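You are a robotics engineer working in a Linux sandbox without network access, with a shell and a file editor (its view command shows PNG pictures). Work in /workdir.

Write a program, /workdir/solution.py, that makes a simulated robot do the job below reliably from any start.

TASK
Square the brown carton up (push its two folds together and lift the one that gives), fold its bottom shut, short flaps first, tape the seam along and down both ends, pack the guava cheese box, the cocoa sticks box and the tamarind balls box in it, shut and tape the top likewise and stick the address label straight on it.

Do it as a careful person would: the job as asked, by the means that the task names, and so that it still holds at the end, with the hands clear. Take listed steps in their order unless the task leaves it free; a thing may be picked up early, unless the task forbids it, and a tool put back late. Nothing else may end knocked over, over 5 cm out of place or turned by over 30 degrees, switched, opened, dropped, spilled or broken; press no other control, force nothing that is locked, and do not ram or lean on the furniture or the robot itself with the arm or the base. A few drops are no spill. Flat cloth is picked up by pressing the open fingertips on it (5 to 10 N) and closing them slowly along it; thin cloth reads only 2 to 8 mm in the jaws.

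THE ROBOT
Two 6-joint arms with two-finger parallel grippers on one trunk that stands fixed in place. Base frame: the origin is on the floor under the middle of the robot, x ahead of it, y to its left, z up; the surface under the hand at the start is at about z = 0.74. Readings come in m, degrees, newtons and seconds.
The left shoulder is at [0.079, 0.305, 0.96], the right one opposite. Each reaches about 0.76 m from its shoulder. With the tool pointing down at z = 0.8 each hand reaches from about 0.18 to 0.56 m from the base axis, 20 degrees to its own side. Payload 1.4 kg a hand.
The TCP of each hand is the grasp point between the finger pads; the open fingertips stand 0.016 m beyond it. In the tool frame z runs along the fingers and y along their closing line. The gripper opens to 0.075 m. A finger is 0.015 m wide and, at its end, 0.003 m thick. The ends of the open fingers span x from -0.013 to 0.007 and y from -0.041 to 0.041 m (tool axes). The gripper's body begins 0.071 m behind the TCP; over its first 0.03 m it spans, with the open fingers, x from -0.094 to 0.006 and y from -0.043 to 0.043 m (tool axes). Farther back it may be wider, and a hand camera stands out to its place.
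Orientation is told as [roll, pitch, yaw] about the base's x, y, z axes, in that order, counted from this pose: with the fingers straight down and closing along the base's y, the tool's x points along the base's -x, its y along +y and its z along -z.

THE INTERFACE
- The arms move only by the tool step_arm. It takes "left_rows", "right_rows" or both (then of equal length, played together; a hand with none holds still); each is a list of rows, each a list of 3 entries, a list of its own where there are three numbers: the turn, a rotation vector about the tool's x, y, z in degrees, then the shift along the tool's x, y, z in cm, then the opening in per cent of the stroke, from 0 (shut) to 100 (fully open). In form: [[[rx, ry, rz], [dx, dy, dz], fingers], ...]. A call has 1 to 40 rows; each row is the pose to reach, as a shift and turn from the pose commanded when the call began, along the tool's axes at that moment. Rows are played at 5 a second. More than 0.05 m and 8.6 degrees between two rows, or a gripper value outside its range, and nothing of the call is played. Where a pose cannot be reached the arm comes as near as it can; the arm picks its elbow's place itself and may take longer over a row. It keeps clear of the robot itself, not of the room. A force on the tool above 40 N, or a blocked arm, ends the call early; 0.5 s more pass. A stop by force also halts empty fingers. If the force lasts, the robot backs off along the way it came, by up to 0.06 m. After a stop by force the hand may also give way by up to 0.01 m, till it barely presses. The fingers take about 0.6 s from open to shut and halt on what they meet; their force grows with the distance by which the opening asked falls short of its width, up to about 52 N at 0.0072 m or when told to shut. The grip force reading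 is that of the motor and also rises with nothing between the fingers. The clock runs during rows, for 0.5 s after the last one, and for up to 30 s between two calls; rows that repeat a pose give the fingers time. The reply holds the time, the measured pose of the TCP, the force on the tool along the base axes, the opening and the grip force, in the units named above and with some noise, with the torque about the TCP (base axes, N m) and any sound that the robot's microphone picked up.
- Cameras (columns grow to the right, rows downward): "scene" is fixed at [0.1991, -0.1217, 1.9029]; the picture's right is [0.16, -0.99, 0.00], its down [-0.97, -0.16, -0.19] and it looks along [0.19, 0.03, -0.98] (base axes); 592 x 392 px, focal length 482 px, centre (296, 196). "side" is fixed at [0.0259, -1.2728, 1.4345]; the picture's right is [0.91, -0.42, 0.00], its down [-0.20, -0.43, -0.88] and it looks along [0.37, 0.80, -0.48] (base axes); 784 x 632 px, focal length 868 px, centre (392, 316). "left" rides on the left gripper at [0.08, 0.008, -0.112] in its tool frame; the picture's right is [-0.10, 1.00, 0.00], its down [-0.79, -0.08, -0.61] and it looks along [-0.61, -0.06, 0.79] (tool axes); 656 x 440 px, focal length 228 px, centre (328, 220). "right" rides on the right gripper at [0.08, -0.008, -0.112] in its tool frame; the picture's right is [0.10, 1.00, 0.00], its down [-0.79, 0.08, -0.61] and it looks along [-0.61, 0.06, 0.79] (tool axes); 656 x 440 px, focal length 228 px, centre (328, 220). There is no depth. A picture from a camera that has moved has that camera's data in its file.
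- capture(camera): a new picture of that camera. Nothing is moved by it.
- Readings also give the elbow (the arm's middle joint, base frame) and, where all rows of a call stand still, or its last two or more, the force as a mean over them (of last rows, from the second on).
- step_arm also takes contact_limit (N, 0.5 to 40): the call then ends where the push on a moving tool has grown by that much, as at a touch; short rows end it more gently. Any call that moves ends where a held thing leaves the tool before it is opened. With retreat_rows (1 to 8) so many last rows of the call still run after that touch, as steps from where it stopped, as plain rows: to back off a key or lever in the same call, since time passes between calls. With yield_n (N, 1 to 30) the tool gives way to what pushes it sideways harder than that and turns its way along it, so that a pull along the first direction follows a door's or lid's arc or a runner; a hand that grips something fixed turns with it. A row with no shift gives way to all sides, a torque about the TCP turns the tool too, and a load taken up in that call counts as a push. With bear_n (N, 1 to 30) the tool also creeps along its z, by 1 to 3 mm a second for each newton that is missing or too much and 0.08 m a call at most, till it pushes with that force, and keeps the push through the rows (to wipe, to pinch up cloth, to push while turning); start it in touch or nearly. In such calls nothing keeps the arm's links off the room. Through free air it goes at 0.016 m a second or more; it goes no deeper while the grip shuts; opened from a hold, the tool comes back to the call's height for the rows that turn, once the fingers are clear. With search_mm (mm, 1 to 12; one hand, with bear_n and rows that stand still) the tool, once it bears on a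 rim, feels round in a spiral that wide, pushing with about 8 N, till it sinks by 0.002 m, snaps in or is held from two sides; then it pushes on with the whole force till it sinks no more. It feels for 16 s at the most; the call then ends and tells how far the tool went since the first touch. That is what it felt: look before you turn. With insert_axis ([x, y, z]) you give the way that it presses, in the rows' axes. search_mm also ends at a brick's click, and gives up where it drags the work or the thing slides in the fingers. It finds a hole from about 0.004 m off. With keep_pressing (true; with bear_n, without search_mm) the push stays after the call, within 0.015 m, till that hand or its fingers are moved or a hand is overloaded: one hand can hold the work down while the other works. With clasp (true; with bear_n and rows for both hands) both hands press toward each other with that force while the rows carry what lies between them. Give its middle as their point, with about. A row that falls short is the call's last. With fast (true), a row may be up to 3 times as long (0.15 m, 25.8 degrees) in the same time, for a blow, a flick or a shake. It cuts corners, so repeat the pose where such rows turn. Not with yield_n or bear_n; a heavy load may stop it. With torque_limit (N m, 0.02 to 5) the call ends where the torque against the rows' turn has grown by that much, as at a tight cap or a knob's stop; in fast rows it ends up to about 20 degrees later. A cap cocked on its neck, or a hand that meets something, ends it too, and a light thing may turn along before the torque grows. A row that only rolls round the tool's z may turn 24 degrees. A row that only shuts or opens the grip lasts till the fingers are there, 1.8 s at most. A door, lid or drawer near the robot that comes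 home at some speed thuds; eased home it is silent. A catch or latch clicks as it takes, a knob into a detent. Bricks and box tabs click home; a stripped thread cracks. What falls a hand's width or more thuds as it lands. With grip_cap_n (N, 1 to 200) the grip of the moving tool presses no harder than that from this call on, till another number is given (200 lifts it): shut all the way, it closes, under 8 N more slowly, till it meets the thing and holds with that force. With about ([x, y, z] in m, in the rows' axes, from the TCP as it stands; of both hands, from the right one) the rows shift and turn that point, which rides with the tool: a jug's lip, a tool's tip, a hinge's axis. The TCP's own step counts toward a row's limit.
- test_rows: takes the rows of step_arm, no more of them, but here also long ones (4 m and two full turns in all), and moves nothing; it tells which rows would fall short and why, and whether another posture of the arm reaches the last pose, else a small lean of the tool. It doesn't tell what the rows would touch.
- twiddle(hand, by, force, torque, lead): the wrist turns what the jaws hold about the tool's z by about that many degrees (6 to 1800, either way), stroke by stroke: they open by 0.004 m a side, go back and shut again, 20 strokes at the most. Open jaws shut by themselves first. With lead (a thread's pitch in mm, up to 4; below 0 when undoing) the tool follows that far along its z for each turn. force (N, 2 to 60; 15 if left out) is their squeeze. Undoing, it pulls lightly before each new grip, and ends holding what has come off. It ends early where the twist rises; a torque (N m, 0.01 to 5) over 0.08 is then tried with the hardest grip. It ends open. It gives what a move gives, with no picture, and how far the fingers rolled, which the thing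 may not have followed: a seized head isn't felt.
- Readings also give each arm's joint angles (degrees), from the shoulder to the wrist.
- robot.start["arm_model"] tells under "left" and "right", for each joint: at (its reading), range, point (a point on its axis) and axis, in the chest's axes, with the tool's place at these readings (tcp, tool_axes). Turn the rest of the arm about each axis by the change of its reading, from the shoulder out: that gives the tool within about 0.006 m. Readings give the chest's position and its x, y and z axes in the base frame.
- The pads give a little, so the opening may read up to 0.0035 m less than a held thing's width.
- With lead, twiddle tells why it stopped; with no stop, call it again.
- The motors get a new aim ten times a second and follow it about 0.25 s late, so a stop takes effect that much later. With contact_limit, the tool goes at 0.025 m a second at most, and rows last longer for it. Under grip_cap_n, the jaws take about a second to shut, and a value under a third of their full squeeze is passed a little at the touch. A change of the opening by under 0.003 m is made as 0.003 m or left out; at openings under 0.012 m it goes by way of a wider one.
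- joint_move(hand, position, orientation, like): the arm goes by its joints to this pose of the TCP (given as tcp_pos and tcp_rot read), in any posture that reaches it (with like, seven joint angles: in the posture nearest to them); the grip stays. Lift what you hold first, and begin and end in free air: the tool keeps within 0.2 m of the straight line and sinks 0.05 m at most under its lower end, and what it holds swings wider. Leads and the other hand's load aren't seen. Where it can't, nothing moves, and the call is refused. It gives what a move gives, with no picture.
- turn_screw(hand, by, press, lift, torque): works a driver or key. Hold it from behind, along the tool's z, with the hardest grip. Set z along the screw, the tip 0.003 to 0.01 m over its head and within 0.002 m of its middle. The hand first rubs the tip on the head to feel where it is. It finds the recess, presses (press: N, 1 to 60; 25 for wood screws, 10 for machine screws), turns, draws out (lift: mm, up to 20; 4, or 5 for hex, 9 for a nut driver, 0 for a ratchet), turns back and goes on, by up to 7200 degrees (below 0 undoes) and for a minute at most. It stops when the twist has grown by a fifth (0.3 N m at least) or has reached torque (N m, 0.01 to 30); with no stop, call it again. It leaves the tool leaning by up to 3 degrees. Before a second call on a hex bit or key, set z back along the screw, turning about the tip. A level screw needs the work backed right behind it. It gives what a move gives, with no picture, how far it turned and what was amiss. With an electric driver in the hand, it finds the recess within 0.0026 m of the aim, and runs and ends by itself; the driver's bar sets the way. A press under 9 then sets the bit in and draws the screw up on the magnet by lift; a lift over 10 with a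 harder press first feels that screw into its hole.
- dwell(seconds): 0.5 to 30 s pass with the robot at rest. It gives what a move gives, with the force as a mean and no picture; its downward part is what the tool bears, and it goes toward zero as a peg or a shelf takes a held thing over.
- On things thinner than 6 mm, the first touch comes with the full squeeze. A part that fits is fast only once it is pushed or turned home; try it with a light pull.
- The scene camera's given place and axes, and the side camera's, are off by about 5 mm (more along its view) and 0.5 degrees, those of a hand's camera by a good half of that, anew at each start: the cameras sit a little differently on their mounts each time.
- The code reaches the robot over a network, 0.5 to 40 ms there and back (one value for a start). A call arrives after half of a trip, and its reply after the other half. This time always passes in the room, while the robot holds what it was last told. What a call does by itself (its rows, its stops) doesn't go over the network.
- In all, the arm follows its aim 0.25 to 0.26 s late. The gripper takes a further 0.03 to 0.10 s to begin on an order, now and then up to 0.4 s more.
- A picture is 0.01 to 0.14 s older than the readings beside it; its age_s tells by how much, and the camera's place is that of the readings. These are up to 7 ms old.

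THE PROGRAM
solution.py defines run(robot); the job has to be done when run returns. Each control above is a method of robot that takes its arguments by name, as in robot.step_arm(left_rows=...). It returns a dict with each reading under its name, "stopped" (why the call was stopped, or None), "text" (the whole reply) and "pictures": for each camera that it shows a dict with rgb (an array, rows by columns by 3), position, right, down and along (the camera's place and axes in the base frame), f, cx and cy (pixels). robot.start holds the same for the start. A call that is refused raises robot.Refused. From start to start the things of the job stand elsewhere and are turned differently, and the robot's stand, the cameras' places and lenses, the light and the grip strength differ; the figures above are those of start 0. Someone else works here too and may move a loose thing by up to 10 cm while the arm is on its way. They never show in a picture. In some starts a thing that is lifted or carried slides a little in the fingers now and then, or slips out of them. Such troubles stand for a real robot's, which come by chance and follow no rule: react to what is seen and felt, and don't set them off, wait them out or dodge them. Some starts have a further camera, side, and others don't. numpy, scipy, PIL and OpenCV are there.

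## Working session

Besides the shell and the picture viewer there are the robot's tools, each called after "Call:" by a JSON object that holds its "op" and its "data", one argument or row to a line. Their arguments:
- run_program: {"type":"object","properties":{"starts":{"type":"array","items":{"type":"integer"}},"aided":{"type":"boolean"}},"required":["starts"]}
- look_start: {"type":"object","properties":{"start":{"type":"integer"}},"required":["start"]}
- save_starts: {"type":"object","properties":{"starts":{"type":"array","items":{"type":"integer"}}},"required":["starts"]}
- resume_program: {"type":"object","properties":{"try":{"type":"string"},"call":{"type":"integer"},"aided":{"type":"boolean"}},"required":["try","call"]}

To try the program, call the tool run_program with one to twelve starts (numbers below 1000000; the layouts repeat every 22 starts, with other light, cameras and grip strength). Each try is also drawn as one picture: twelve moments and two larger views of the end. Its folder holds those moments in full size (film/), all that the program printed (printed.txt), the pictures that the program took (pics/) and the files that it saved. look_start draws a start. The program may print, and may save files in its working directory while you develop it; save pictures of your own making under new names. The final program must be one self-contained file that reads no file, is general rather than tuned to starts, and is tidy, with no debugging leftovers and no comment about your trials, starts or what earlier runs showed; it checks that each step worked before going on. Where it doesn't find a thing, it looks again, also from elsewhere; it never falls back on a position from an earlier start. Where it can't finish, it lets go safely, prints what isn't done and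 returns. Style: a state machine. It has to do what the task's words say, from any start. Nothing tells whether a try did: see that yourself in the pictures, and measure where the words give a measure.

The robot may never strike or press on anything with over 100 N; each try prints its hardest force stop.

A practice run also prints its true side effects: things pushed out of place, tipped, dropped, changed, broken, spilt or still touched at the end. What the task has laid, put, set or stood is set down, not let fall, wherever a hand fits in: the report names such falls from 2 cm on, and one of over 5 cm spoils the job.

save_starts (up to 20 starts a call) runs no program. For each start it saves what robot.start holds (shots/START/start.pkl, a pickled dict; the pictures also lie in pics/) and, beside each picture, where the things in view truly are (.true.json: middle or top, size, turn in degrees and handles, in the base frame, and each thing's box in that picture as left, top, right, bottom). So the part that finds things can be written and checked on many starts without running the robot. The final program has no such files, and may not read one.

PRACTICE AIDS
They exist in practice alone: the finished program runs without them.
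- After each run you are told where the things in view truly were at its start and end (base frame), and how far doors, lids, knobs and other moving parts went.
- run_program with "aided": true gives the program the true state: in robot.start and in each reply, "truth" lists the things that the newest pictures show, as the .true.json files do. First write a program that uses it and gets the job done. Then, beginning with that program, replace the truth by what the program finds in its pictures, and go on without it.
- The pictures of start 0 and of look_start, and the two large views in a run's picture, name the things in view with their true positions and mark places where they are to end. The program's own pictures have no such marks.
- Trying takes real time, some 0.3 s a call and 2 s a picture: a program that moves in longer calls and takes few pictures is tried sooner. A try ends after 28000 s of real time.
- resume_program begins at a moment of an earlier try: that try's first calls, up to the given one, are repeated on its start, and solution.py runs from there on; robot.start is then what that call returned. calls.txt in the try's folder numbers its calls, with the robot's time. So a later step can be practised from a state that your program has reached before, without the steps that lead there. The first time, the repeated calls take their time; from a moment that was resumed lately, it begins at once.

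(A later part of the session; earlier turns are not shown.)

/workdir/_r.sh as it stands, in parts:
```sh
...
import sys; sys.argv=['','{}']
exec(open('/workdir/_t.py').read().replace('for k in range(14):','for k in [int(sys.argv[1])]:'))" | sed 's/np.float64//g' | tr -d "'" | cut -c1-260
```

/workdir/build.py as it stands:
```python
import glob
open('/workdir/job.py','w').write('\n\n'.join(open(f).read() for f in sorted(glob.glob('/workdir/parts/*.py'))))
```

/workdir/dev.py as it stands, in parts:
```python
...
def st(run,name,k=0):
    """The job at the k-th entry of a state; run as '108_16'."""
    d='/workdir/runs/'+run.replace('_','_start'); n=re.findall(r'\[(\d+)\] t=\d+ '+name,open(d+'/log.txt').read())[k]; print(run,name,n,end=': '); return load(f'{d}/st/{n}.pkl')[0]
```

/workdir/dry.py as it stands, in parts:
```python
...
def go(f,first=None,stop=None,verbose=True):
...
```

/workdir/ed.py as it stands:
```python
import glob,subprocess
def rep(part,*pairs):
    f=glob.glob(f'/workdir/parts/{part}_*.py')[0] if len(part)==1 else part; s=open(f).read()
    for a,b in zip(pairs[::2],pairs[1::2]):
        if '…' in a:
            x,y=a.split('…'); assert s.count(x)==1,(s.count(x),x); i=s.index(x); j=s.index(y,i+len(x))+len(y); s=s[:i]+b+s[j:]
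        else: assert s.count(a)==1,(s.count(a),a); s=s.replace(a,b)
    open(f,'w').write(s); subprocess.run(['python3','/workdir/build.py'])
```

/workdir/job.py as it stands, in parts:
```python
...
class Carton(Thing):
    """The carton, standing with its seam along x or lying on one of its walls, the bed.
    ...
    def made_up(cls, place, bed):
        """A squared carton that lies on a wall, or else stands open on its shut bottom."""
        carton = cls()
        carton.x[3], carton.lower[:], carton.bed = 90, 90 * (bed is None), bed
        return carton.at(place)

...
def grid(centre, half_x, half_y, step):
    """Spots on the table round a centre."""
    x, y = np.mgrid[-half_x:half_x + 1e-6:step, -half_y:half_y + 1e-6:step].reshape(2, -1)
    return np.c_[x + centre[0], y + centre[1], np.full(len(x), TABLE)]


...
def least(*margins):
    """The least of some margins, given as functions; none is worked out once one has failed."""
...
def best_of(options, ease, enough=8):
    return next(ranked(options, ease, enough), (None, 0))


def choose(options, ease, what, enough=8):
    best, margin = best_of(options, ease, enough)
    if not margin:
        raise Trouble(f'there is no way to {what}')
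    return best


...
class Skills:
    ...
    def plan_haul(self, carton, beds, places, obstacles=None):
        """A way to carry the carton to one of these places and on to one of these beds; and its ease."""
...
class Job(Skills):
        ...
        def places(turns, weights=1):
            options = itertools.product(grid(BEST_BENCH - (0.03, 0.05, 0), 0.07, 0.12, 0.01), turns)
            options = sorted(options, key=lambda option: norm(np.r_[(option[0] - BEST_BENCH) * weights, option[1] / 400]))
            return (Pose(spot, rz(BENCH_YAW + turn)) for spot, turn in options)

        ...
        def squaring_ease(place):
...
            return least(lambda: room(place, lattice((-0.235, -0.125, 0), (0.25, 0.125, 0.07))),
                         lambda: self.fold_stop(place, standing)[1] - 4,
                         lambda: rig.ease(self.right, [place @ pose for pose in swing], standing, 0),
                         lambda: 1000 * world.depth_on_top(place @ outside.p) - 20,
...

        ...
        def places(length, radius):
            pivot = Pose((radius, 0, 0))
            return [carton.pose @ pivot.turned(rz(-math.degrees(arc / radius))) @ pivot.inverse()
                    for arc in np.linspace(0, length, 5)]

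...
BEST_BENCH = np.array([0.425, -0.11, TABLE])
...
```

```bash
cd /workdir && python3 - <<'E'
from ed import rep
rep('h',
"grid(BEST_BENCH - (0.03, 0.04, 0), 0.07, 0.11, 0.01)","grid(BEST_BENCH - (0.03, 0.05, 0), 0.07, 0.12, 0.01)",
'''        def squaring_ease(place):
            return least(''','''        def squaring_ease(place):
            squared = Carton.made_up(place, Carton.FRONT)
            return least(''',
"lambda: self.plan_haul(Carton.made_up(place, Carton.FRONT), [None], [self.bench], standing)[1])",
"lambda: self.plan_haul(squared, [None], [self.bench], standing)[1] or 0.1)",
"places([-3, -7, -11, -15, -19])","places(range(-3, -28, -4))")
E
time python3 -c "
import dry; dry.go('runs/156_start212/st/47.pkl','lay out the work',None,True)" | sed 's/np.float64//g' | cut -c1-150 | head -60
```

```text
47
0.43,-0.19,-90
0.35,-0.25,-117
1014s
b
b
slide_gun
2cm,0
b
((0.14,18),-10,90)
((0,18),-10,90)
  lay out the work: cpu 62 sim 0
  make room: cpu 4 sim 56
  slide the flat carton into reach: cpu 1 sim 111
  square the carton up: cpu 1 sim 56
  stand it on its top: cpu 3 sim 49
  fold the bottom shut: cpu 1 sim 74
  tape the bottom: cpu 6 sim 115
  put the tape gun down: cpu 0 sim 12
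  lay the carton on its end: cpu 38 sim 58
  stand it on its bottom: cpu 2 sim 55
  pack the first box: cpu 1 sim 28
  pack the second box: cpu 1 sim 25
  pack the third box: cpu 3 sim 55
  fold the top shut: cpu 1 sim 76
  tape the top: cpu 7 sim 116
  put the tape gun back: cpu 0 sim 12
  lay the label on: cpu 2 sim 68
  press the label down: cpu 0 sim 48
  ('gives:2101', 'r ball43 x0.2') -2.9
  ('swing:2095', 'r ball43 x0.2') -2.9
  ('approach:1384', 'right slack') -0.5
  ('fold_short_flaps:2308', 'right slack') -0.5
real	2m13.459s
user	2m13.254s
sys	0m0.115s
```

```bash
cd /workdir && time W=200 timeout 560 ./D "make room" | sed 's/np.float64//g'
```

```text
00 0.43,-0.11,-90 0.39,-0.24,-109 0s   lay out the work: cpu 101 sim 0
01 0.43,-0.11,-90 0.40,-0.15,-105 0s
02 0.43,-0.11,-90 0.43,-0.10,-93 0s
03 0.43,-0.11,-90 0.43,-0.11,-93 0s
04 0.43,-0.11,-90 0.41,-0.16,-105 0s
05 0.43,-0.11,-90 0.43,-0.15,-105 0s
06 0.43,-0.11,-90 0.42,-0.16,-101 0s
07 0.43,-0.11,-90 0.40,-0.20,-109 0s
08 0.43,-0.11,-90 0.43,-0.11,-93 0s
09 0.43,-0.11,-90 0.43,-0.13,-97 0s
10 0.43,-0.11,-90 0.43,-0.13,-97 0s
11 0.43,-0.13,-90 0.38,-0.23,-113 0s   lay out the work: cpu 67 sim 0
12 0.43,-0.11,-90 0.43,-0.11,-93 0s
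13 0.43,-0.11,-90 0.43,-0.13,-97 0s
14 0.42,-0.18,-90 0.36,-0.26,-113 0s
15 0.43,-0.11,-90 0.43,-0.19,-105 0s
16 0.43,-0.11,-90 0.41,-0.16,-105 0s
17 0.43,-0.11,-90 0.43,-0.11,-93 0s
18 0.43,-0.11,-90 0.36,-0.23,-113 0s   lay out the work: cpu 176 sim 0
19 0.43,-0.11,-90 0.41,-0.18,-105 0s
20 0.43,-0.11,-90 0.42,-0.15,-105 0s
21 0.43,-0.11,-90 0.43,-0.18,-101 0s
real	5m38.701s
user	8m41.554s
sys	0m0.954s
```

```bash
cd /workdir && python3 - <<'E'
from ed import rep
rep('h',
"        self.squaring_place = choose(places(range(-3, -28, -4)), squaring_ease, 'find room to square the carton')\n",
"""        self.squaring_place, ease = best_of(places(range(-3, -20, -4)), squaring_ease)
        if ease < 1:
            self.squaring_place = choose(places(range(-3, -28, -4)), squaring_ease, 'find room to square the carton', 5)
""")
E
(python3 -c "
import dry; dry.go('runs/156_start212/st/47.pkl','lay out the work','make room',False)" &  LAY="11 14 18" W=200 timeout 560 ./D "make room"; wait) | sed 's/np.float64//g'; python3 -c "
from dev import *
for r in ('155_209','156_216','147_102'):
    j=st(r,'make room'); print(j.bench.p,j.squaring_place.p,j.squaring_place.yaw)"
```

```text
47 0.43,-0.19,-90 0.38,-0.27,-109 0s   lay out the work: cpu 48 sim 0
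11 0.43,-0.13,-90 0.39,-0.24,-109 0s   lay out the work: cpu 69 sim 0
14 0.42,-0.18,-90 0.38,-0.27,-109 0s   lay out the work: cpu 51 sim 0
18 0.43,-0.11,-90 0.38,-0.25,-109 0s   lay out the work: cpu 160 sim 0
155_209 make room 47: [ 0.425 -0.13   0.74 ] [ 0.385 -0.24   0.74 ] -109.0
156_216 make room 47: [ 0.425 -0.11   0.74 ] [ 0.375 -0.25   0.74 ] -109.0
147_102 make room 47: [ 0.415 -0.18   0.74 ] [ 0.385 -0.26   0.74 ] -109.0
```

```bash
cd /workdir && echo '{"fails":5}' > cfg.json && awk 'length>125' job.py; cp job.py tmp/job_161.py
```

```text
(no output)
```

Call:
{"op": "run_program", "data": {
  "starts": [212,224,225,226,227,228,229,230,231,232,233,234],
  "aided": true
}}

```text
start 212: the program ran to its end; ended at 528 s after 334 calls; force stops 0; side effects: none; picture: runs/161_start212/film.png
truly, at the start (base frame, m): brown carton middle [0.297, -0.304, 0.742], turned 4.0 degrees; guava cheese box middle [0.352, 0.073, 0.756], turned 157.0 degrees; brown carton inside top [0.3, -0.349, 0.813], turned 4.0 degrees; cocoa sticks box middle [0.397, -0.093, 0.758], turned 106.0 degrees; tamarind balls box middle [0.266, -0.063, 0.759], turned -131.0 degrees; address label middle [0.539, -0.002, 0.815], turned -53.0 degrees; brown carton left bottom flap middle [0.267, -0.389, 0.748], turned to 0.0 degrees (shut 90.0, open 0.0); brown carton left wall middle [0.262, -0.307, 0.748], turned to 2.0 degrees (shut 90.0, open 0.0); brown carton front bottom flap middle [0.303, -0.39, 0.742], turned to 0.0 degrees (shut 90.0, open 0.0); brown carton left top flap middle [0.256, -0.224, 0.748], turned to 0.0 degrees (shut 90.0, open 0.0); brown carton front top flap middle [0.291, -0.218, 0.742], turned to 0.0 degrees (shut 90.0,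 open 0.0); brown carton back bottom flap middle [0.442, -0.381, 0.751], turned to 0.0 degrees (shut 90.0, open 0.0); brown carton back wall middle [0.436, -0.295, 0.751], turned to 178.0 degrees (shut 90.0, open 0.0); brown carton right bottom flap middle [0.477, -0.375, 0.744], turned to -0.0 degrees (shut 90.0, open 0.0); brown carton back top flap middle [0.43, -0.209, 0.751], turned to 0.0 degrees (shut 90.0, open 0.0); brown carton right top flap middle [0.466, -0.21, 0.744], turned to -0.0 degrees (shut 90.0, open 0.0)
truly, at the end (base frame, m): brown carton middle [0.351, -0.193, 0.861], turned -89.0 degrees; guava cheese box middle [0.352, 0.073, 0.756], turned 157.0 degrees; brown carton inside top [0.423, -0.191, 0.906], turned -89.0 degrees; cocoa sticks box middle [0.383, 0.16, 0.758], turned 150.0 degrees; tamarind balls box middle [0.243, 0.122, 0.759], turned 90.0 degrees; address label middle [0.539, -0.002, 0.815], turned -53.0 degrees; brown carton left bottom flap middle [0.42, -0.084, 0.944], turned to 0.0 degrees (shut 90.0, open 0.0); brown carton right bottom flap middle [0.425, -0.298, 0.944], turned to -0.0 degrees (shut 90.0, open 0.0); brown carton left wall middle [0.42, -0.084, 0.861], turned to 90.2 degrees (shut 90.0, open 0.0); brown carton right wall middle [0.426, -0.298, 0.861], turned to 90.2 degrees (shut 90.0, open 0.0); brown carton front bottom flap middle [0.351, -0.193, 0.948], turned to 0.1 degrees (shut 90.0, open 0.0); brown carton back bottom flap middle [0.495, -0.189, 0.948], turned to -0.6 degrees (shut 90.0, open 0.0); brown carton left top flap middle [0.42, -0.085, 0.779], turned to 0.3 degrees (shut 90.0, open 0.0); brown carton right top flap middle [0.425, -0.298, 0.779], turned to -0.1 degrees (shut 90.0, open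 0.0); brown carton back wall middle [0.495, -0.189, 0.861], turned to 89.8 degrees (shut 90.0, open 0.0); label feeder middle [0.57, 0.021, 0.777], turned -53.0 degrees
truly, parts that move: brown carton left bottom flap turns from 90 (shut) to 0 (open) degrees: 0 at the start, 0 to 0 on the way, 0 at the end; brown carton left wall turns from 90 (shut) to 0 (open) degrees: 2 at the start, 2 to 135 on the way, 90.2 at the end; brown carton front bottom flap turns from 90 (shut) to 0 (open) degrees: 0 at the start, 0 to 0.2 on the way, 0.1 at the end; brown carton left top flap turns from 90 (shut) to 0 (open) degrees: 0 at the start, 0 to 0.4 on the way, 0.3 at the end; brown carton front top flap turns from 90 (shut) to 0 (open) degrees: 0 at the start, 0 to 0.6 on the way, 0.6 at the end; brown carton back bottom flap turns from 90 (shut) to 0 (open) degrees: 0 at the start, -2.3 to 0 on the way, -0.6 at the end; brown carton back wall turns from 90 (shut) to 0 (open) degrees: 178 at the start, 45 to 178 on the way, 89.8 at the end; brown carton right bottom flap turns from 90 (shut) to 0 (open) degrees: -0 at the start, -0 to -0 on the way, -0 at the end

start 224: the program ran to its end; ended at 1413 s after 859 calls; force stops 0; side effects: none; picture: runs/161_start224/film.png
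truly, at the start (base frame, m): guava cheese box middle [0.325, 0.209, 0.756], turned 9.0 degrees; brown carton inside top [0.521, -0.103, 0.813], turned -154.0 degrees; cocoa sticks box middle [0.484, 0.239, 0.758], turned 3.0 degrees; tamarind balls box middle [0.29, 0.111, 0.759], turned 108.0 degrees; address label middle [0.493, 0.14, 0.815], turned -90.0 degrees; label feeder middle [0.531, 0.14, 0.777], turned -90.0 degrees; brown carton right bottom flap middle [0.347, -0.147, 0.744], turned to -0.0 degrees (shut 90.0, open 0.0); brown carton back bottom flap middle [0.377, -0.128, 0.751], turned to 0.0 degrees (shut 90.0, open 0.0); brown carton right wall middle [0.384, -0.221, 0.744], turned to 2.0 degrees (shut 90.0, open 0.0); brown carton back wall middle [0.415, -0.205, 0.751], turned to 178.0 degrees (shut 90.0, open 0.0); brown carton front bottom flap middle [0.503, -0.066, 0.742], turned to 0.0 degrees (shut 90.0, open 0.0); brown carton right top flap middle [0.42, -0.294, 0.744], turned to -0.0 degrees (shut 90.0, open 0.0); brown carton left bottom flap middle [0.536, -0.054, 0.748], turned to 0.0 degrees (shut 90.0, open 0.0); brown carton back top flap middle [0.454, -0.282, 0.751], turned to 0.0 degrees (shut 90.0, open 0.0); brown carton left wall middle [0.572, -0.128, 0.748], turned to 2.0 degrees (shut 90.0, open 0.0); brown carton front top flap middle [0.579, -0.22, 0.742], turned to 0.0 degrees (shut 90.0, open 0.0)
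truly, at the end (base frame, m): brown carton middle [0.353, -0.107, 0.792], turned 91.0 degrees; guava cheese box middle [0.417, -0.051, 0.763], turned 3.0 degrees; tamarind balls box middle [0.405, -0.162, 0.766], turned 178.0 degrees; address label middle [0.389, -0.107, 0.845], turned -177.0 degrees; red tape gun middle [0.453, -0.547, 0.769], turned 10.0 degrees
truly, parts that move: brown carton right bottom flap turns from 90 (shut) to 0 (open) degrees: -0 at the start, -0 to 100 on the way, 89.7 at the end; brown carton back bottom flap turns from 90 (shut) to 0 (open) degrees: 0 at the start, -3 to 90.3 on the way, 90 at the end; brown carton right wall turns from 90 (shut) to 0 (open) degrees: 2 at the start, 2 to 135 on the way, 89.7 at the end; brown carton back wall turns from 90 (shut) to 0 (open) degrees: 178 at the start, 45 to 178 on the way, 90.3 at the end; brown carton front bottom flap turns from 90 (shut) to 0 (open) degrees: 0 at the start, 0 to 90.4 on the way, 90 at the end; brown carton right top flap turns from 90 (shut) to 0 (open) degrees: -0 at the start, -0 to 91.3 on the way, 90 at the end; brown carton left bottom flap turns from 90 (shut) to 0 (open) degrees: 0 at the start, 0 to 95.7 on the way, 89.7 at the end; brown carton back top flap turns from 90 (shut) to 0 (open) degrees: 0 at the start, -2.1 to 90.3 on the way, 90.2 at the end

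start 225: the program ran to its end; ended at 1198 s after 784 calls; force stops 0; side effects: none; picture: runs/161_start225/film.png
truly, at the start (base frame, m): brown carton middle [0.435, -0.235, 0.742], turned -100.0 degrees; guava cheese box middle [0.403, 0.15, 0.756], turned -50.0 degrees; brown carton inside top [0.391, -0.227, 0.813], turned -100.0 degrees; cocoa sticks box middle [0.559, 0.014, 0.758], turned 168.0 degrees; tamarind balls box middle [0.393, 0.037, 0.759], turned 136.0 degrees; address label middle [0.562, 0.139, 0.815], turned -94.0 degrees; brown carton front bottom flap middle [0.35, -0.219, 0.742], turned to 0.0 degrees (shut 90.0, open 0.0); brown carton left bottom flap middle [0.361, -0.185, 0.748], turned to 0.0 degrees (shut 90.0, open 0.0); brown carton back bottom flap middle [0.325, -0.357, 0.751], turned to 0.0 degrees (shut 90.0, open 0.0); brown carton left wall middle [0.442, -0.2, 0.748], turned to 2.0 degrees (shut 90.0, open 0.0); brown carton back wall middle [0.41, -0.372, 0.751], turned to 178.0 degrees (shut 90.0, open 0.0); brown carton right bottom flap middle [0.322, -0.392, 0.744], turned to -0.0 degrees (shut 90.0, open 0.0); brown carton right wall middle [0.404, -0.407, 0.744], turned to 2.0 degrees (shut 90.0, open 0.0); brown carton front top flap middle [0.52, -0.25, 0.742], turned to 0.0 degrees (shut 90.0, open 0.0); brown carton left top flap middle [0.523, -0.215, 0.748], turned to 0.0 degrees (shut 90.0, open 0.0); brown carton back top flap middle [0.495, -0.388, 0.751], turned to 0.0 degrees (shut 90.0, open 0.0)
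truly, at the end (base frame, m): brown carton middle [0.354, -0.113, 0.792], turned 92.0 degrees; guava cheese box middle [0.411, -0.052, 0.763], turned 3.0 degrees; cocoa sticks box middle [0.351, 0.152, 0.758], turned 160.0 degrees; address label middle [0.389, -0.109, 0.845], turned -177.0 degrees; red tape gun middle [0.55, -0.568, 0.769], turned -6.0 degrees
truly, parts that move: brown carton front bottom flap turns from 90 (shut) to 0 (open) degrees: 0 at the start, 0 to 90.4 on the way, 90 at the end; brown carton left bottom flap turns from 90 (shut) to 0 (open) degrees: 0 at the start, 0 to 93.3 on the way, 89.7 at the end; brown carton back bottom flap turns from 90 (shut) to 0 (open) degrees: 0 at the start, -3.5 to 90.3 on the way, 90 at the end; brown carton left wall turns from 90 (shut) to 0 (open) degrees: 2 at the start, 2 to 135 on the way, 89.6 at the end; brown carton back wall turns from 90 (shut) to 0 (open) degrees: 178 at the start, 45 to 178 on the way, 90.4 at the end; brown carton right bottom flap turns from 90 (shut) to 0 (open) degrees: -0 at the start, -0 to 97.9 on the way, 89.7 at the end; brown carton right wall turns from 90 (shut) to 0 (open) degrees: 2 at the start, 2 to 135 on the way, 89.6 at the end; brown carton front top flap turns from 90 (shut) to 0 (open) degrees: 0 at the start, -9.1 to 90.4 on the way, 90.3 at the end

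start 226: the program ran to its end; ended at 1194 s after 756 calls; force stops 0; side effects: none; picture: runs/161_start226/film.png
truly, at the start (base frame, m): brown carton middle [0.443, -0.206, 0.742], turned -103.0 degrees; guava cheese box middle [0.438, 0.205, 0.756], turned 118.0 degrees; brown carton inside top [0.399, -0.196, 0.813], turned -103.0 degrees; cocoa sticks box middle [0.478, 0.018, 0.758], turned -13.0 degrees; tamarind balls box middle [0.35, 0.073, 0.759], turned -85.0 degrees; address label middle [0.54, 0.129, 0.815], turned -82.0 degrees; brown carton front bottom flap middle [0.359, -0.186, 0.742], turned to 0.0 degrees (shut 90.0, open 0.0); brown carton back bottom flap middle [0.327, -0.322, 0.751], turned to 0.0 degrees (shut 90.0, open 0.0); brown carton left bottom flap middle [0.37, -0.153, 0.748], turned to 0.0 degrees (shut 90.0, open 0.0); brown carton right bottom flap middle [0.322, -0.357, 0.744], turned to -0.0 degrees (shut 90.0, open 0.0); brown carton left wall middle [0.451, -0.172, 0.748], turned to 2.0 degrees (shut 90.0, open 0.0); brown carton back wall middle [0.411, -0.342, 0.751], turned to 178.0 degrees (shut 90.0, open 0.0); brown carton right wall middle [0.403, -0.376, 0.744], turned to 2.0 degrees (shut 90.0, open 0.0); brown carton left top flap middle [0.531, -0.19, 0.748], turned to 0.0 degrees (shut 90.0, open 0.0); brown carton front top flap middle [0.527, -0.225, 0.742], turned to 0.0 degrees (shut 90.0, open 0.0); brown carton back top flap middle [0.495, -0.362, 0.751], turned to 0.0 degrees (shut 90.0, open 0.0)
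truly, at the end (base frame, m): brown carton middle [0.345, -0.113, 0.792], turned 90.0 degrees; guava cheese box middle [0.402, -0.111, 0.759], turned -179.0 degrees; brown carton inside top [0.416, -0.112, 0.748], turned 90.0 degrees; cocoa sticks box middle [0.416, -0.172, 0.765], turned 178.0 degrees; tamarind balls box middle [0.396, -0.058, 0.766], turned 2.0 degrees; address label middle [0.382, -0.11, 0.845], turned -178.0 degrees; red tape gun middle [0.501, -0.584, 0.769], turned -8.0 degrees
truly, parts that move: brown carton front bottom flap turns from 90 (shut) to 0 (open) degrees: 0 at the start, -2 to 90.4 on the way, 90 at the end; brown carton back bottom flap turns from 90 (shut) to 0 (open) degrees: 0 at the start, -4.6 to 90.3 on the way, 90 at the end; brown carton left bottom flap turns from 90 (shut) to 0 (open) degrees: 0 at the start, 0 to 95.2 on the way, 89.7 at the end; brown carton right bottom flap turns from 90 (shut) to 0 (open) degrees: -0 at the start, -0 to 98.5 on the way, 89.7 at the end; brown carton left wall turns from 90 (shut) to 0 (open) degrees: 2 at the start, 2 to 135 on the way, 89.8 at the end; brown carton back wall turns from 90 (shut) to 0 (open) degrees: 178 at the start, 45 to 178 on the way, 90.2 at the end; brown carton right wall turns from 90 (shut) to 0 (open) degrees: 2 at the start, 2 to 135 on the way, 89.8 at the end; brown carton left top flap turns from 90 (shut) to 0 (open) degrees: 0 at the start, 0 to 98.9 on the way, 90 at the end

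start 227: the program ran to its end; ended at 1331 s after 729 calls; force stops 0; side effects: none; picture: runs/161_start227/film.png
truly, at the start (base frame, m): guava cheese box middle [0.328, 0.146, 0.756], turned 42.0 degrees; brown carton inside top [0.315, -0.269, 0.813], turned -71.0 degrees; cocoa sticks box middle [0.367, -0.074, 0.758], turned -3.0 degrees; tamarind balls box middle [0.31, 0.012, 0.759], turned 91.0 degrees; address label middle [0.493, 0.088, 0.815], turned -68.0 degrees; brown carton left bottom flap middle [0.268, -0.247, 0.748], turned to 0.0 degrees (shut 90.0, open 0.0); brown carton left wall middle [0.346, -0.221, 0.748], turned to 2.0 degrees (shut 90.0, open 0.0); brown carton front bottom flap middle [0.276, -0.282, 0.742], turned to 0.0 degrees (shut 90.0, open 0.0); brown carton left top flap middle [0.424, -0.194, 0.748], turned to 0.0 degrees (shut 90.0, open 0.0); brown carton back bottom flap middle [0.321, -0.414, 0.751], turned to 0.0 degrees (shut 90.0, open 0.0); brown carton back wall middle [0.403, -0.387, 0.751], turned to 178.0 degrees (shut 90.0, open 0.0); brown carton front top flap middle [0.439, -0.226, 0.742], turned to 0.0 degrees (shut 90.0, open 0.0); brown carton right bottom flap middle [0.336, -0.446, 0.744], turned to -0.0 degrees (shut 90.0, open 0.0); brown carton right wall middle [0.414, -0.42, 0.744], turned to 2.0 degrees (shut 90.0, open 0.0); brown carton back top flap middle [0.485, -0.359, 0.751], turned to 0.0 degrees (shut 90.0, open 0.0); brown carton right top flap middle [0.492, -0.393, 0.744], turned to -0.0 degrees (shut 90.0, open 0.0)
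truly, at the end (base frame, m): brown carton middle [0.351, -0.073, 0.861], turned -86.0 degrees; guava cheese box middle [0.328, 0.146, 0.756], turned 42.0 degrees; brown carton inside top [0.422, -0.068, 0.906], turned -86.0 degrees; cocoa sticks box middle [0.418, 0.228, 0.758], turned -59.0 degrees; tamarind balls box middle [0.259, 0.204, 0.759], turned -149.0 degrees; address label middle [0.493, 0.088, 0.815], turned -68.0 degrees; red tape gun middle [0.469, -0.605, 0.769], turned 30.0 degrees
truly, parts that move: brown carton left bottom flap turns from 90 (shut) to 0 (open) degrees: 0 at the start, 0 to 94.8 on the way, 89.9 at the end; brown carton left wall turns from 90 (shut) to 0 (open) degrees: 2 at the start, 2 to 135 on the way, 89.8 at the end; brown carton front bottom flap turns from 90 (shut) to 0 (open) degrees: 0 at the start, 0 to 90.3 on the way, 90.3 at the end; brown carton left top flap turns from 90 (shut) to 0 (open) degrees: 0 at the start, 0 to 2.6 on the way, 1.3 at the end; brown carton back bottom flap turns from 90 (shut) to 0 (open) degrees: 0 at the start, -1.9 to 90.3 on the way, 89.8 at the end; brown carton back wall turns from 90 (shut) to 0 (open) degrees: 178 at the start, 45 to 178 on the way, 90.2 at the end; brown carton front top flap turns from 90 (shut) to 0 (open) degrees: 0 at the start, -9.9 to 19.3 on the way, 8.5 at the end; brown carton right bottom flap turns from 90 (shut) to 0 (open) degrees: -0 at the start, -0 to 98.3 on the way, 90 at the end

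start 228: the program ran to its end; ended at 1296 s after 882 calls; force stops 0; side effects: none; picture: runs/161_start228/film.png
truly, at the start (base frame, m): brown carton middle [0.468, -0.128, 0.742], turned 7.0 degrees; guava cheese box middle [0.415, 0.228, 0.756], turned -167.0 degrees; brown carton inside top [0.473, -0.173, 0.813], turned 7.0 degrees; cocoa sticks box middle [0.42, 0.352, 0.758], turned 148.0 degrees; tamarind balls box middle [0.46, 0.125, 0.759], turned 89.0 degrees; address label middle [0.533, 0.213, 0.815], turned -94.0 degrees; brown carton left top flap middle [0.423, -0.051, 0.748], turned to 0.0 degrees (shut 90.0, open 0.0); brown carton left wall middle [0.433, -0.133, 0.748], turned to 2.0 degrees (shut 90.0, open 0.0); brown carton front top flap middle [0.457, -0.043, 0.742], turned to 0.0 degrees (shut 90.0, open 0.0); brown carton left bottom flap middle [0.443, -0.214, 0.748], turned to 0.0 degrees (shut 90.0, open 0.0); label feeder middle [0.571, 0.21, 0.777], turned -94.0 degrees; brown carton front bottom flap middle [0.478, -0.214, 0.742], turned to 0.0 degrees (shut 90.0, open 0.0); brown carton back top flap middle [0.596, -0.026, 0.751], turned to 0.0 degrees (shut 90.0, open 0.0); brown carton back wall middle [0.607, -0.111, 0.751], turned to 178.0 degrees (shut 90.0, open 0.0); brown carton back bottom flap middle [0.617, -0.197, 0.751], turned to 0.0 degrees (shut 90.0, open 0.0); brown carton right top flap middle [0.632, -0.025, 0.744], turned to -0.0 degrees (shut 90.0, open 0.0)
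truly, at the end (base frame, m): brown carton middle [0.344, -0.119, 0.792], turned 92.0 degrees; guava cheese box middle [0.406, -0.059, 0.763], turned -176.0 degrees; brown carton inside top [0.416, -0.116, 0.748], turned 92.0 degrees; cocoa sticks box middle [0.413, -0.112, 0.761], turned -175.0 degrees; tamarind balls box middle [0.395, -0.172, 0.766], turned -179.0 degrees; address label middle [0.384, -0.113, 0.845], turned -175.0 degrees; red tape gun middle [0.526, -0.427, 0.769], turned 7.0 degrees
truly, parts that move: brown carton left top flap turns from 90 (shut) to 0 (open) degrees: 0 at the start, 0 to 97.5 on the way, 90 at the end; brown carton left wall turns from 90 (shut) to 0 (open) degrees: 2 at the start, 2 to 135 on the way, 89.4 at the end; brown carton front top flap turns from 90 (shut) to 0 (open) degrees: 0 at the start, -8.7 to 90.4 on the way, 90.3 at the end; brown carton left bottom flap turns from 90 (shut) to 0 (open) degrees: 0 at the start, 0 to 94.2 on the way, 89.7 at the end; brown carton front bottom flap turns from 90 (shut) to 0 (open) degrees: 0 at the start, -0.1 to 90.3 on the way, 90 at the end; brown carton back top flap turns from 90 (shut) to 0 (open) degrees: 0 at the start, -2.1 to 90.3 on the way, 90.3 at the end; brown carton back wall turns from 90 (shut) to 0 (open) degrees: 178 at the start, 45 to 178 on the way, 90.6 at the end; brown carton back bottom flap turns from 90 (shut) to 0 (open) degrees: 0 at the start, -1.7 to 90.3 on the way, 90 at the end

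start 229: the program ran to its end; ended at 1170 s after 745 calls; force stops 0; side effects: none; picture: runs/161_start229/film.png
truly, at the start (base frame, m): brown carton middle [0.376, -0.155, 0.742], turned -66.0 degrees; guava cheese box middle [0.503, 0.315, 0.756], turned -63.0 degrees; brown carton inside top [0.335, -0.173, 0.813], turned -66.0 degrees; cocoa sticks box middle [0.562, 0.018, 0.758], turned 149.0 degrees; tamarind balls box middle [0.306, 0.098, 0.759], turned -104.0 degrees; address label middle [0.537, 0.18, 0.815], turned -87.0 degrees; brown carton left wall middle [0.362, -0.123, 0.748], turned to 2.0 degrees (shut 90.0, open 0.0); brown carton left bottom flap middle [0.286, -0.157, 0.748], turned to 0.0 degrees (shut 90.0, open 0.0); brown carton front bottom flap middle [0.297, -0.19, 0.742], turned to 0.0 degrees (shut 90.0, open 0.0); brown carton left top flap middle [0.437, -0.089, 0.748], turned to 0.0 degrees (shut 90.0, open 0.0); brown carton front top flap middle [0.455, -0.12, 0.742], turned to 0.0 degrees (shut 90.0, open 0.0); brown carton back wall middle [0.433, -0.283, 0.751], turned to 178.0 degrees (shut 90.0, open 0.0); brown carton back bottom flap middle [0.354, -0.318, 0.751], turned to 0.0 degrees (shut 90.0, open 0.0); brown carton back top flap middle [0.512, -0.248, 0.751], turned to 0.0 degrees (shut 90.0, open 0.0); brown carton right wall middle [0.447, -0.315, 0.744], turned to 2.0 degrees (shut 90.0, open 0.0); brown carton right bottom flap middle [0.372, -0.349, 0.744], turned to -0.0 degrees (shut 90.0, open 0.0)
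truly, at the end (base frame, m): brown carton middle [0.387, -0.081, 0.861], turned -98.0 degrees; guava cheese box middle [0.503, 0.315, 0.756], turned -63.0 degrees; brown carton inside top [0.458, -0.091, 0.906], turned -98.0 degrees; cocoa sticks box middle [0.425, 0.158, 0.758], turned 121.0 degrees; tamarind balls box middle [0.322, 0.14, 0.759], turned -150.0 degrees; address label middle [0.537, 0.18, 0.815], turned -87.0 degrees; red tape gun middle [0.481, -0.589, 0.769], turned 31.0 degrees
truly, parts that move: brown carton left wall turns from 90 (shut) to 0 (open) degrees: 2 at the start, 2 to 135 on the way, 90 at the end; brown carton left bottom flap turns from 90 (shut) to 0 (open) degrees: 0 at the start, 0 to 97.8 on the way, 90 at the end; brown carton front bottom flap turns from 90 (shut) to 0 (open) degrees: 0 at the start, -1.9 to 90.4 on the way, 90.3 at the end; brown carton left top flap turns from 90 (shut) to 0 (open) degrees: 0 at the start, 0 to 1.9 on the way, 1.4 at the end; brown carton front top flap turns from 90 (shut) to 0 (open) degrees: 0 at the start, -3.2 to 19.3 on the way, 6.1 at the end; brown carton back wall turns from 90 (shut) to 0 (open) degrees: 178 at the start, 45 to 178 on the way, 90 at the end; brown carton back bottom flap turns from 90 (shut) to 0 (open) degrees: 0 at the start, -2.8 to 90.3 on the way, 89.8 at the end; brown carton back top flap turns from 90 (shut) to 0 (open) degrees: 0 at the start, -2.1 to 8.4 on the way, 8.4 at the end

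start 230: the program ran to its end; ended at 1190 s after 756 calls; force stops 0; side effects: none; picture: runs/161_start230/film.png
truly, at the start (base frame, m): brown carton middle [0.503, -0.135, 0.742], turned -98.0 degrees; guava cheese box middle [0.367, 0.151, 0.756], turned -1.0 degrees; brown carton inside top [0.459, -0.129, 0.813], turned -98.0 degrees; cocoa sticks box middle [0.544, 0.039, 0.758], turned -3.0 degrees; tamarind balls box middle [0.49, 0.128, 0.759], turned -77.0 degrees; address label middle [0.571, 0.175, 0.815], turned -82.0 degrees; brown carton back bottom flap middle [0.399, -0.262, 0.751], turned to 0.0 degrees (shut 90.0, open 0.0); brown carton front bottom flap middle [0.418, -0.123, 0.742], turned to 0.0 degrees (shut 90.0, open 0.0); brown carton left bottom flap middle [0.426, -0.089, 0.748], turned to 0.0 degrees (shut 90.0, open 0.0); brown carton right bottom flap middle [0.398, -0.297, 0.744], turned to -0.0 degrees (shut 90.0, open 0.0); brown carton back wall middle [0.484, -0.273, 0.751], turned to 178.0 degrees (shut 90.0, open 0.0); brown carton left wall middle [0.508, -0.1, 0.748], turned to 2.0 degrees (shut 90.0, open 0.0); brown carton right wall middle [0.479, -0.308, 0.744], turned to 2.0 degrees (shut 90.0, open 0.0); brown carton back top flap middle [0.57, -0.285, 0.751], turned to 0.0 degrees (shut 90.0, open 0.0); brown carton front top flap middle [0.589, -0.146, 0.742], turned to 0.0 degrees (shut 90.0, open 0.0); brown carton left top flap middle [0.589, -0.111, 0.748], turned to 0.0 degrees (shut 90.0, open 0.0)
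truly, at the end (base frame, m): brown carton middle [0.359, -0.104, 0.792], turned 92.0 degrees; guava cheese box middle [0.423, -0.157, 0.763], turned 0.0 degrees; brown carton inside top [0.431, -0.101, 0.748], turned 92.0 degrees; cocoa sticks box middle [0.43, -0.043, 0.765], turned 4.0 degrees; tamarind balls box middle [0.411, -0.101, 0.762], turned 1.0 degrees; address label middle [0.395, -0.102, 0.845], turned -177.0 degrees; red tape gun middle [0.496, -0.461, 0.769], turned 19.0 degrees
truly, parts that move: brown carton back bottom flap turns from 90 (shut) to 0 (open) degrees: 0 at the start, -3.9 to 90.3 on the way, 90 at the end; brown carton front bottom flap turns from 90 (shut) to 0 (open) degrees: 0 at the start, 0 to 90.4 on the way, 90 at the end; brown carton left bottom flap turns from 90 (shut) to 0 (open) degrees: 0 at the start, 0 to 98.4 on the way, 89.7 at the end; brown carton right bottom flap turns from 90 (shut) to 0 (open) degrees: -0 at the start, -0 to 95.2 on the way, 89.7 at the end; brown carton back wall turns from 90 (shut) to 0 (open) degrees: 178 at the start, 45 to 178 on the way, 90.7 at the end; brown carton left wall turns from 90 (shut) to 0 (open) degrees: 2 at the start, 2 to 135 on the way, 89.3 at the end; brown carton right wall turns from 90 (shut) to 0 (open) degrees: 2 at the start, 2 to 135 on the way, 89.3 at the end; brown carton back top flap turns from 90 (shut) to 0 (open) degrees: 0 at the start, -3.6 to 90.3 on the way, 90.2 at the end

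start 231: the program ran to its end; ended at 1351 s after 883 calls; force stops 0; side effects: none; picture: runs/161_start231/film.png
truly, at the start (base frame, m): guava cheese box middle [0.287, 0.057, 0.756], turned 58.0 degrees; brown carton inside top [0.359, -0.213, 0.813], turned -76.0 degrees; cocoa sticks box middle [0.369, -0.049, 0.758], turned 0.0 degrees; tamarind balls box middle [0.476, 0.006, 0.759], turned -87.0 degrees; address label middle [0.559, 0.033, 0.815], turned -96.0 degrees; brown carton front bottom flap middle [0.319, -0.223, 0.742], turned to 0.0 degrees (shut 90.0, open 0.0); brown carton left bottom flap middle [0.314, -0.188, 0.748], turned to 0.0 degrees (shut 90.0, open 0.0); brown carton back bottom flap middle [0.352, -0.359, 0.751], turned to 0.0 degrees (shut 90.0, open 0.0); brown carton left wall middle [0.394, -0.168, 0.748], turned to 2.0 degrees (shut 90.0, open 0.0); brown carton back wall middle [0.436, -0.338, 0.751], turned to 178.0 degrees (shut 90.0, open 0.0); brown carton right bottom flap middle [0.364, -0.392, 0.744], turned to -0.0 degrees (shut 90.0, open 0.0); brown carton left top flap middle [0.474, -0.148, 0.748], turned to 0.0 degrees (shut 90.0, open 0.0); brown carton front top flap middle [0.486, -0.181, 0.742], turned to 0.0 degrees (shut 90.0, open 0.0); brown carton back top flap middle [0.52, -0.317, 0.751], turned to 0.0 degrees (shut 90.0, open 0.0); brown carton right top flap middle [0.524, -0.352, 0.744], turned to -0.0 degrees (shut 90.0, open 0.0); red tape gun middle [0.406, -0.53, 0.769], turned 8.0 degrees
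truly, at the end (base frame, m): brown carton middle [0.349, -0.123, 0.792], turned 92.0 degrees; guava cheese box middle [0.409, -0.176, 0.763], turned 0.0 degrees; cocoa sticks box middle [0.416, -0.061, 0.765], turned 5.0 degrees; address label middle [0.386, -0.113, 0.845], turned -177.0 degrees; red tape gun middle [0.403, -0.529, 0.769], turned 6.0 degrees
truly, parts that move: brown carton front bottom flap turns from 90 (shut) to 0 (open) degrees: 0 at the start, 0 to 90.4 on the way, 90 at the end; brown carton left bottom flap turns from 90 (shut) to 0 (open) degrees: 0 at the start, 0 to 96.6 on the way, 89.7 at the end; brown carton back bottom flap turns from 90 (shut) to 0 (open) degrees: 0 at the start, -2.9 to 90.3 on the way, 90 at the end; brown carton left wall turns from 90 (shut) to 0 (open) degrees: 2 at the start, 2 to 135 on the way, 89.7 at the end; brown carton back wall turns from 90 (shut) to 0 (open) degrees: 178 at the start, 45 to 178 on the way, 90.3 at the end; brown carton right bottom flap turns from 90 (shut) to 0 (open) degrees: -0 at the start, -0 to 94.8 on the way, 89.7 at the end; brown carton left top flap turns from 90 (shut) to 0 (open) degrees: 0 at the start, 0 to 93.2 on the way, 90 at the end; brown carton front top flap turns from 90 (shut) to 0 (open) degrees: 0 at the start, -4.2 to 90.4 on the way, 90.3 at the end

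start 232: the program ran to its end; ended at 1499 s after 942 calls; force stops 0; side effects: none; picture: runs/161_start232/film.png
truly, at the start (base frame, m): brown carton middle [0.428, -0.217, 0.742], turned 172.0 degrees; guava cheese box middle [0.274, 0.069, 0.756], turned 112.0 degrees; brown carton inside top [0.434, -0.173, 0.813], turned 172.0 degrees; cocoa sticks box middle [0.53, 0.043, 0.758], turned -110.0 degrees; tamarind balls box middle [0.401, 0.091, 0.759], turned -72.0 degrees; address label middle [0.47, 0.216, 0.815], turned -74.0 degrees; brown carton back bottom flap middle [0.302, -0.112, 0.751], turned to 0.0 degrees (shut 90.0, open 0.0); brown carton back wall middle [0.289, -0.197, 0.751], turned to 178.0 degrees (shut 90.0, open 0.0); brown carton back top flap middle [0.277, -0.283, 0.751], turned to 0.0 degrees (shut 90.0, open 0.0); brown carton right top flap middle [0.243, -0.274, 0.744], turned to -0.0 degrees (shut 90.0, open 0.0); brown carton front bottom flap middle [0.44, -0.132, 0.742], turned to 0.0 degrees (shut 90.0, open 0.0); brown carton left bottom flap middle [0.474, -0.14, 0.748], turned to 0.0 degrees (shut 90.0, open 0.0); brown carton left wall middle [0.463, -0.222, 0.748], turned to 2.0 degrees (shut 90.0, open 0.0); label feeder middle [0.506, 0.227, 0.777], turned -74.0 degrees; brown carton front top flap middle [0.416, -0.303, 0.742], turned to 0.0 degrees (shut 90.0, open 0.0); brown carton left top flap middle [0.451, -0.304, 0.748], turned to 0.0 degrees (shut 90.0, open 0.0)
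truly, at the end (base frame, m): brown carton middle [0.357, -0.11, 0.792], turned 91.0 degrees; guava cheese box middle [0.42, -0.164, 0.763], turned -1.0 degrees; tamarind balls box middle [0.412, -0.05, 0.766], turned -179.0 degrees; address label middle [0.393, -0.103, 0.845], turned -179.0 degrees; red tape gun middle [0.406, -0.519, 0.769], turned -4.0 degrees
truly, parts that move: brown carton back bottom flap turns from 90 (shut) to 0 (open) degrees: 0 at the start, -3.8 to 90.4 on the way, 90 at the end; brown carton back wall turns from 90 (shut) to 0 (open) degrees: 178 at the start, 45 to 178 on the way, 90.4 at the end; brown carton back top flap turns from 90 (shut) to 0 (open) degrees: 0 at the start, -1.9 to 90.3 on the way, 90.2 at the end; brown carton right top flap turns from 90 (shut) to 0 (open) degrees: -0 at the start, -0 to 93.1 on the way, 90 at the end; brown carton front bottom flap turns from 90 (shut) to 0 (open) degrees: 0 at the start, 0 to 90.4 on the way, 90 at the end; brown carton left bottom flap turns from 90 (shut) to 0 (open) degrees: 0 at the start, 0 to 96.7 on the way, 89.7 at the end; brown carton left wall turns from 90 (shut) to 0 (open) degrees: 2 at the start, 2 to 135 on the way, 89.6 at the end; brown carton front top flap turns from 90 (shut) to 0 (open) degrees: 0 at the start, -10.2 to 90.3 on the way, 90.3 at the end

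start 233: the program ran to its end; ended at 1306 s after 832 calls; force stops 1, the hardest at 40 N; side effects: none; picture: runs/161_start233/film.png
truly, at the start (base frame, m): brown carton middle [0.295, -0.157, 0.742], turned -86.0 degrees; guava cheese box middle [0.229, 0.1, 0.756], turned -96.0 degrees; brown carton inside top [0.25, -0.16, 0.813], turned -86.0 degrees; cocoa sticks box middle [0.52, 0.011, 0.758], turned 7.0 degrees; tamarind balls box middle [0.325, 0.048, 0.759], turned -153.0 degrees; address label middle [0.329, 0.195, 0.815], turned -65.0 degrees; brown carton front top flap middle [0.381, -0.151, 0.742], turned to 0.0 degrees (shut 90.0, open 0.0); label feeder middle [0.363, 0.211, 0.777], turned -65.0 degrees; brown carton left top flap middle [0.375, -0.116, 0.748], turned to 0.0 degrees (shut 90.0, open 0.0); brown carton left wall middle [0.292, -0.121, 0.748], turned to 2.0 degrees (shut 90.0, open 0.0); brown carton back top flap middle [0.391, -0.29, 0.751], turned to 0.0 degrees (shut 90.0, open 0.0); brown carton back wall middle [0.305, -0.296, 0.751], turned to 178.0 degrees (shut 90.0, open 0.0); brown carton front bottom flap middle [0.209, -0.163, 0.742], turned to 0.0 degrees (shut 90.0, open 0.0); brown carton right top flap middle [0.389, -0.325, 0.744], turned to -0.0 degrees (shut 90.0, open 0.0); brown carton left bottom flap middle [0.21, -0.127, 0.748], turned to 0.0 degrees (shut 90.0, open 0.0); brown carton right wall middle [0.307, -0.331, 0.744], turned to 2.0 degrees (shut 90.0, open 0.0)
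truly, at the end (base frame, m): brown carton middle [0.347, -0.109, 0.792], turned 90.0 degrees; guava cheese box middle [0.41, -0.164, 0.763], turned 178.0 degrees; brown carton inside top [0.419, -0.108, 0.748], turned 90.0 degrees; cocoa sticks box middle [0.416, -0.105, 0.761], turned 1.0 degrees; tamarind balls box middle [0.401, -0.051, 0.766], turned 5.0 degrees; address label middle [0.384, -0.101, 0.845], turned -179.0 degrees; red tape gun middle [0.386, -0.54, 0.769], turned 12.0 degrees
truly, parts that move: brown carton front top flap turns from 90 (shut) to 0 (open) degrees: 0 at the start, -3.7 to 90.4 on the way, 90.3 at the end; brown carton left top flap turns from 90 (shut) to 0 (open) degrees: 0 at the start, 0 to 98.1 on the way, 90 at the end; brown carton left wall turns from 90 (shut) to 0 (open) degrees: 2 at the start, 2 to 135 on the way, 88.9 at the end; brown carton back top flap turns from 90 (shut) to 0 (open) degrees: 0 at the start, -1.9 to 90.3 on the way, 90.2 at the end; brown carton back wall turns from 90 (shut) to 0 (open) degrees: 178 at the start, 45 to 178 on the way, 91.1 at the end; brown carton front bottom flap turns from 90 (shut) to 0 (open) degrees: 0 at the start, 0 to 90.4 on the way, 90 at the end; brown carton right top flap turns from 90 (shut) to 0 (open) degrees: -0 at the start, -0 to 92.4 on the way, 90 at the end; brown carton left bottom flap turns from 90 (shut) to 0 (open) degrees: 0 at the start, 0 to 95.9 on the way, 89.7 at the end

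start 234: the program ran to its end; ended at 1278 s after 825 calls; force stops 0; side effects: none; picture: runs/161_start234/film.png
truly, at the start (base frame, m): brown carton middle [0.297, -0.304, 0.742], turned 4.0 degrees; guava cheese box middle [0.352, 0.073, 0.756], turned 157.0 degrees; brown carton inside top [0.3, -0.349, 0.813], turned 4.0 degrees; cocoa sticks box middle [0.397, -0.093, 0.758], turned 106.0 degrees; tamarind balls box middle [0.266, -0.063, 0.759], turned -131.0 degrees; address label middle [0.539, -0.002, 0.815], turned -53.0 degrees; brown carton left wall middle [0.262, -0.307, 0.748], turned to 2.0 degrees (shut 90.0, open 0.0); brown carton left bottom flap middle [0.267, -0.389, 0.748], turned to 0.0 degrees (shut 90.0, open 0.0); brown carton front bottom flap middle [0.303, -0.39, 0.742], turned to 0.0 degrees (shut 90.0, open 0.0); brown carton left top flap middle [0.256, -0.224, 0.748], turned to 0.0 degrees (shut 90.0, open 0.0); brown carton front top flap middle [0.291, -0.218, 0.742], turned to 0.0 degrees (shut 90.0, open 0.0); brown carton back wall middle [0.436, -0.295, 0.751], turned to 178.0 degrees (shut 90.0, open 0.0); brown carton back bottom flap middle [0.442, -0.381, 0.751], turned to 0.0 degrees (shut 90.0, open 0.0); brown carton back top flap middle [0.43, -0.209, 0.751], turned to 0.0 degrees (shut 90.0, open 0.0); brown carton right bottom flap middle [0.477, -0.375, 0.744], turned to -0.0 degrees (shut 90.0, open 0.0); brown carton right top flap middle [0.466, -0.21, 0.744], turned to -0.0 degrees (shut 90.0, open 0.0)
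truly, at the end (base frame, m): brown carton middle [0.344, -0.324, 0.792], turned 91.0 degrees; guava cheese box middle [0.407, -0.376, 0.763], turned 178.0 degrees; brown carton inside top [0.416, -0.322, 0.748], turned 91.0 degrees; cocoa sticks box middle [0.416, -0.319, 0.761], turned -177.0 degrees; tamarind balls box middle [0.396, -0.266, 0.766], turned 5.0 degrees; address label middle [0.384, -0.316, 0.845], turned -177.0 degrees; brown carton left top flap middle [0.417, -0.393, 0.839], turned to 90.0 degrees (shut 90.0, open 0.0); brown carton left wall middle [0.418, -0.429, 0.792], turned to 89.9 degrees (shut 90.0, open 0.0); brown carton front top flap middle [0.38, -0.323, 0.843], turned to 90.3 degrees (shut 90.0, open 0.0); brown carton back top flap middle [0.452, -0.321, 0.843], turned to 90.2 degrees (shut 90.0, open 0.0); red tape gun middle [0.428, -0.59, 0.769], turned 26.0 degrees; brown carton right top flap middle [0.414, -0.251, 0.839], turned to 90.0 degrees (shut 90.0, open 0.0); brown carton back wall middle [0.488, -0.32, 0.792], turned to 90.1 degrees (shut 90.0, open 0.0); brown carton left bottom flap middle [0.417, -0.393, 0.745], turned to 89.7 degrees (shut 90.0, open 0.0)
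truly, parts that move: brown carton left wall turns from 90 (shut) to 0 (open) degrees: 2 at the start, 2 to 135 on the way, 89.9 at the end; brown carton left bottom flap turns from 90 (shut) to 0 (open) degrees: 0 at the start, 0 to 97.7 on the way, 89.7 at the end; brown carton front bottom flap turns from 90 (shut) to 0 (open) degrees: 0 at the start, 0 to 90.4 on the way, 90 at the end; brown carton left top flap turns from 90 (shut) to 0 (open) degrees: 0 at the start, 0 to 97.5 on the way, 90 at the end; brown carton front top flap turns from 90 (shut) to 0 (open) degrees: 0 at the start, -3.6 to 90.4 on the way, 90.3 at the end; brown carton back wall turns from 90 (shut) to 0 (open) degrees: 178 at the start, 45 to 178 on the way, 90.1 at the end; brown carton back bottom flap turns from 90 (shut) to 0 (open) degrees: 0 at the start, -1.4 to 90.3 on the way, 90 at the end; brown carton back top flap turns from 90 (shut) to 0 (open) degrees: 0 at the start, -1.9 to 90.3 on the way, 90.2 at the end
```

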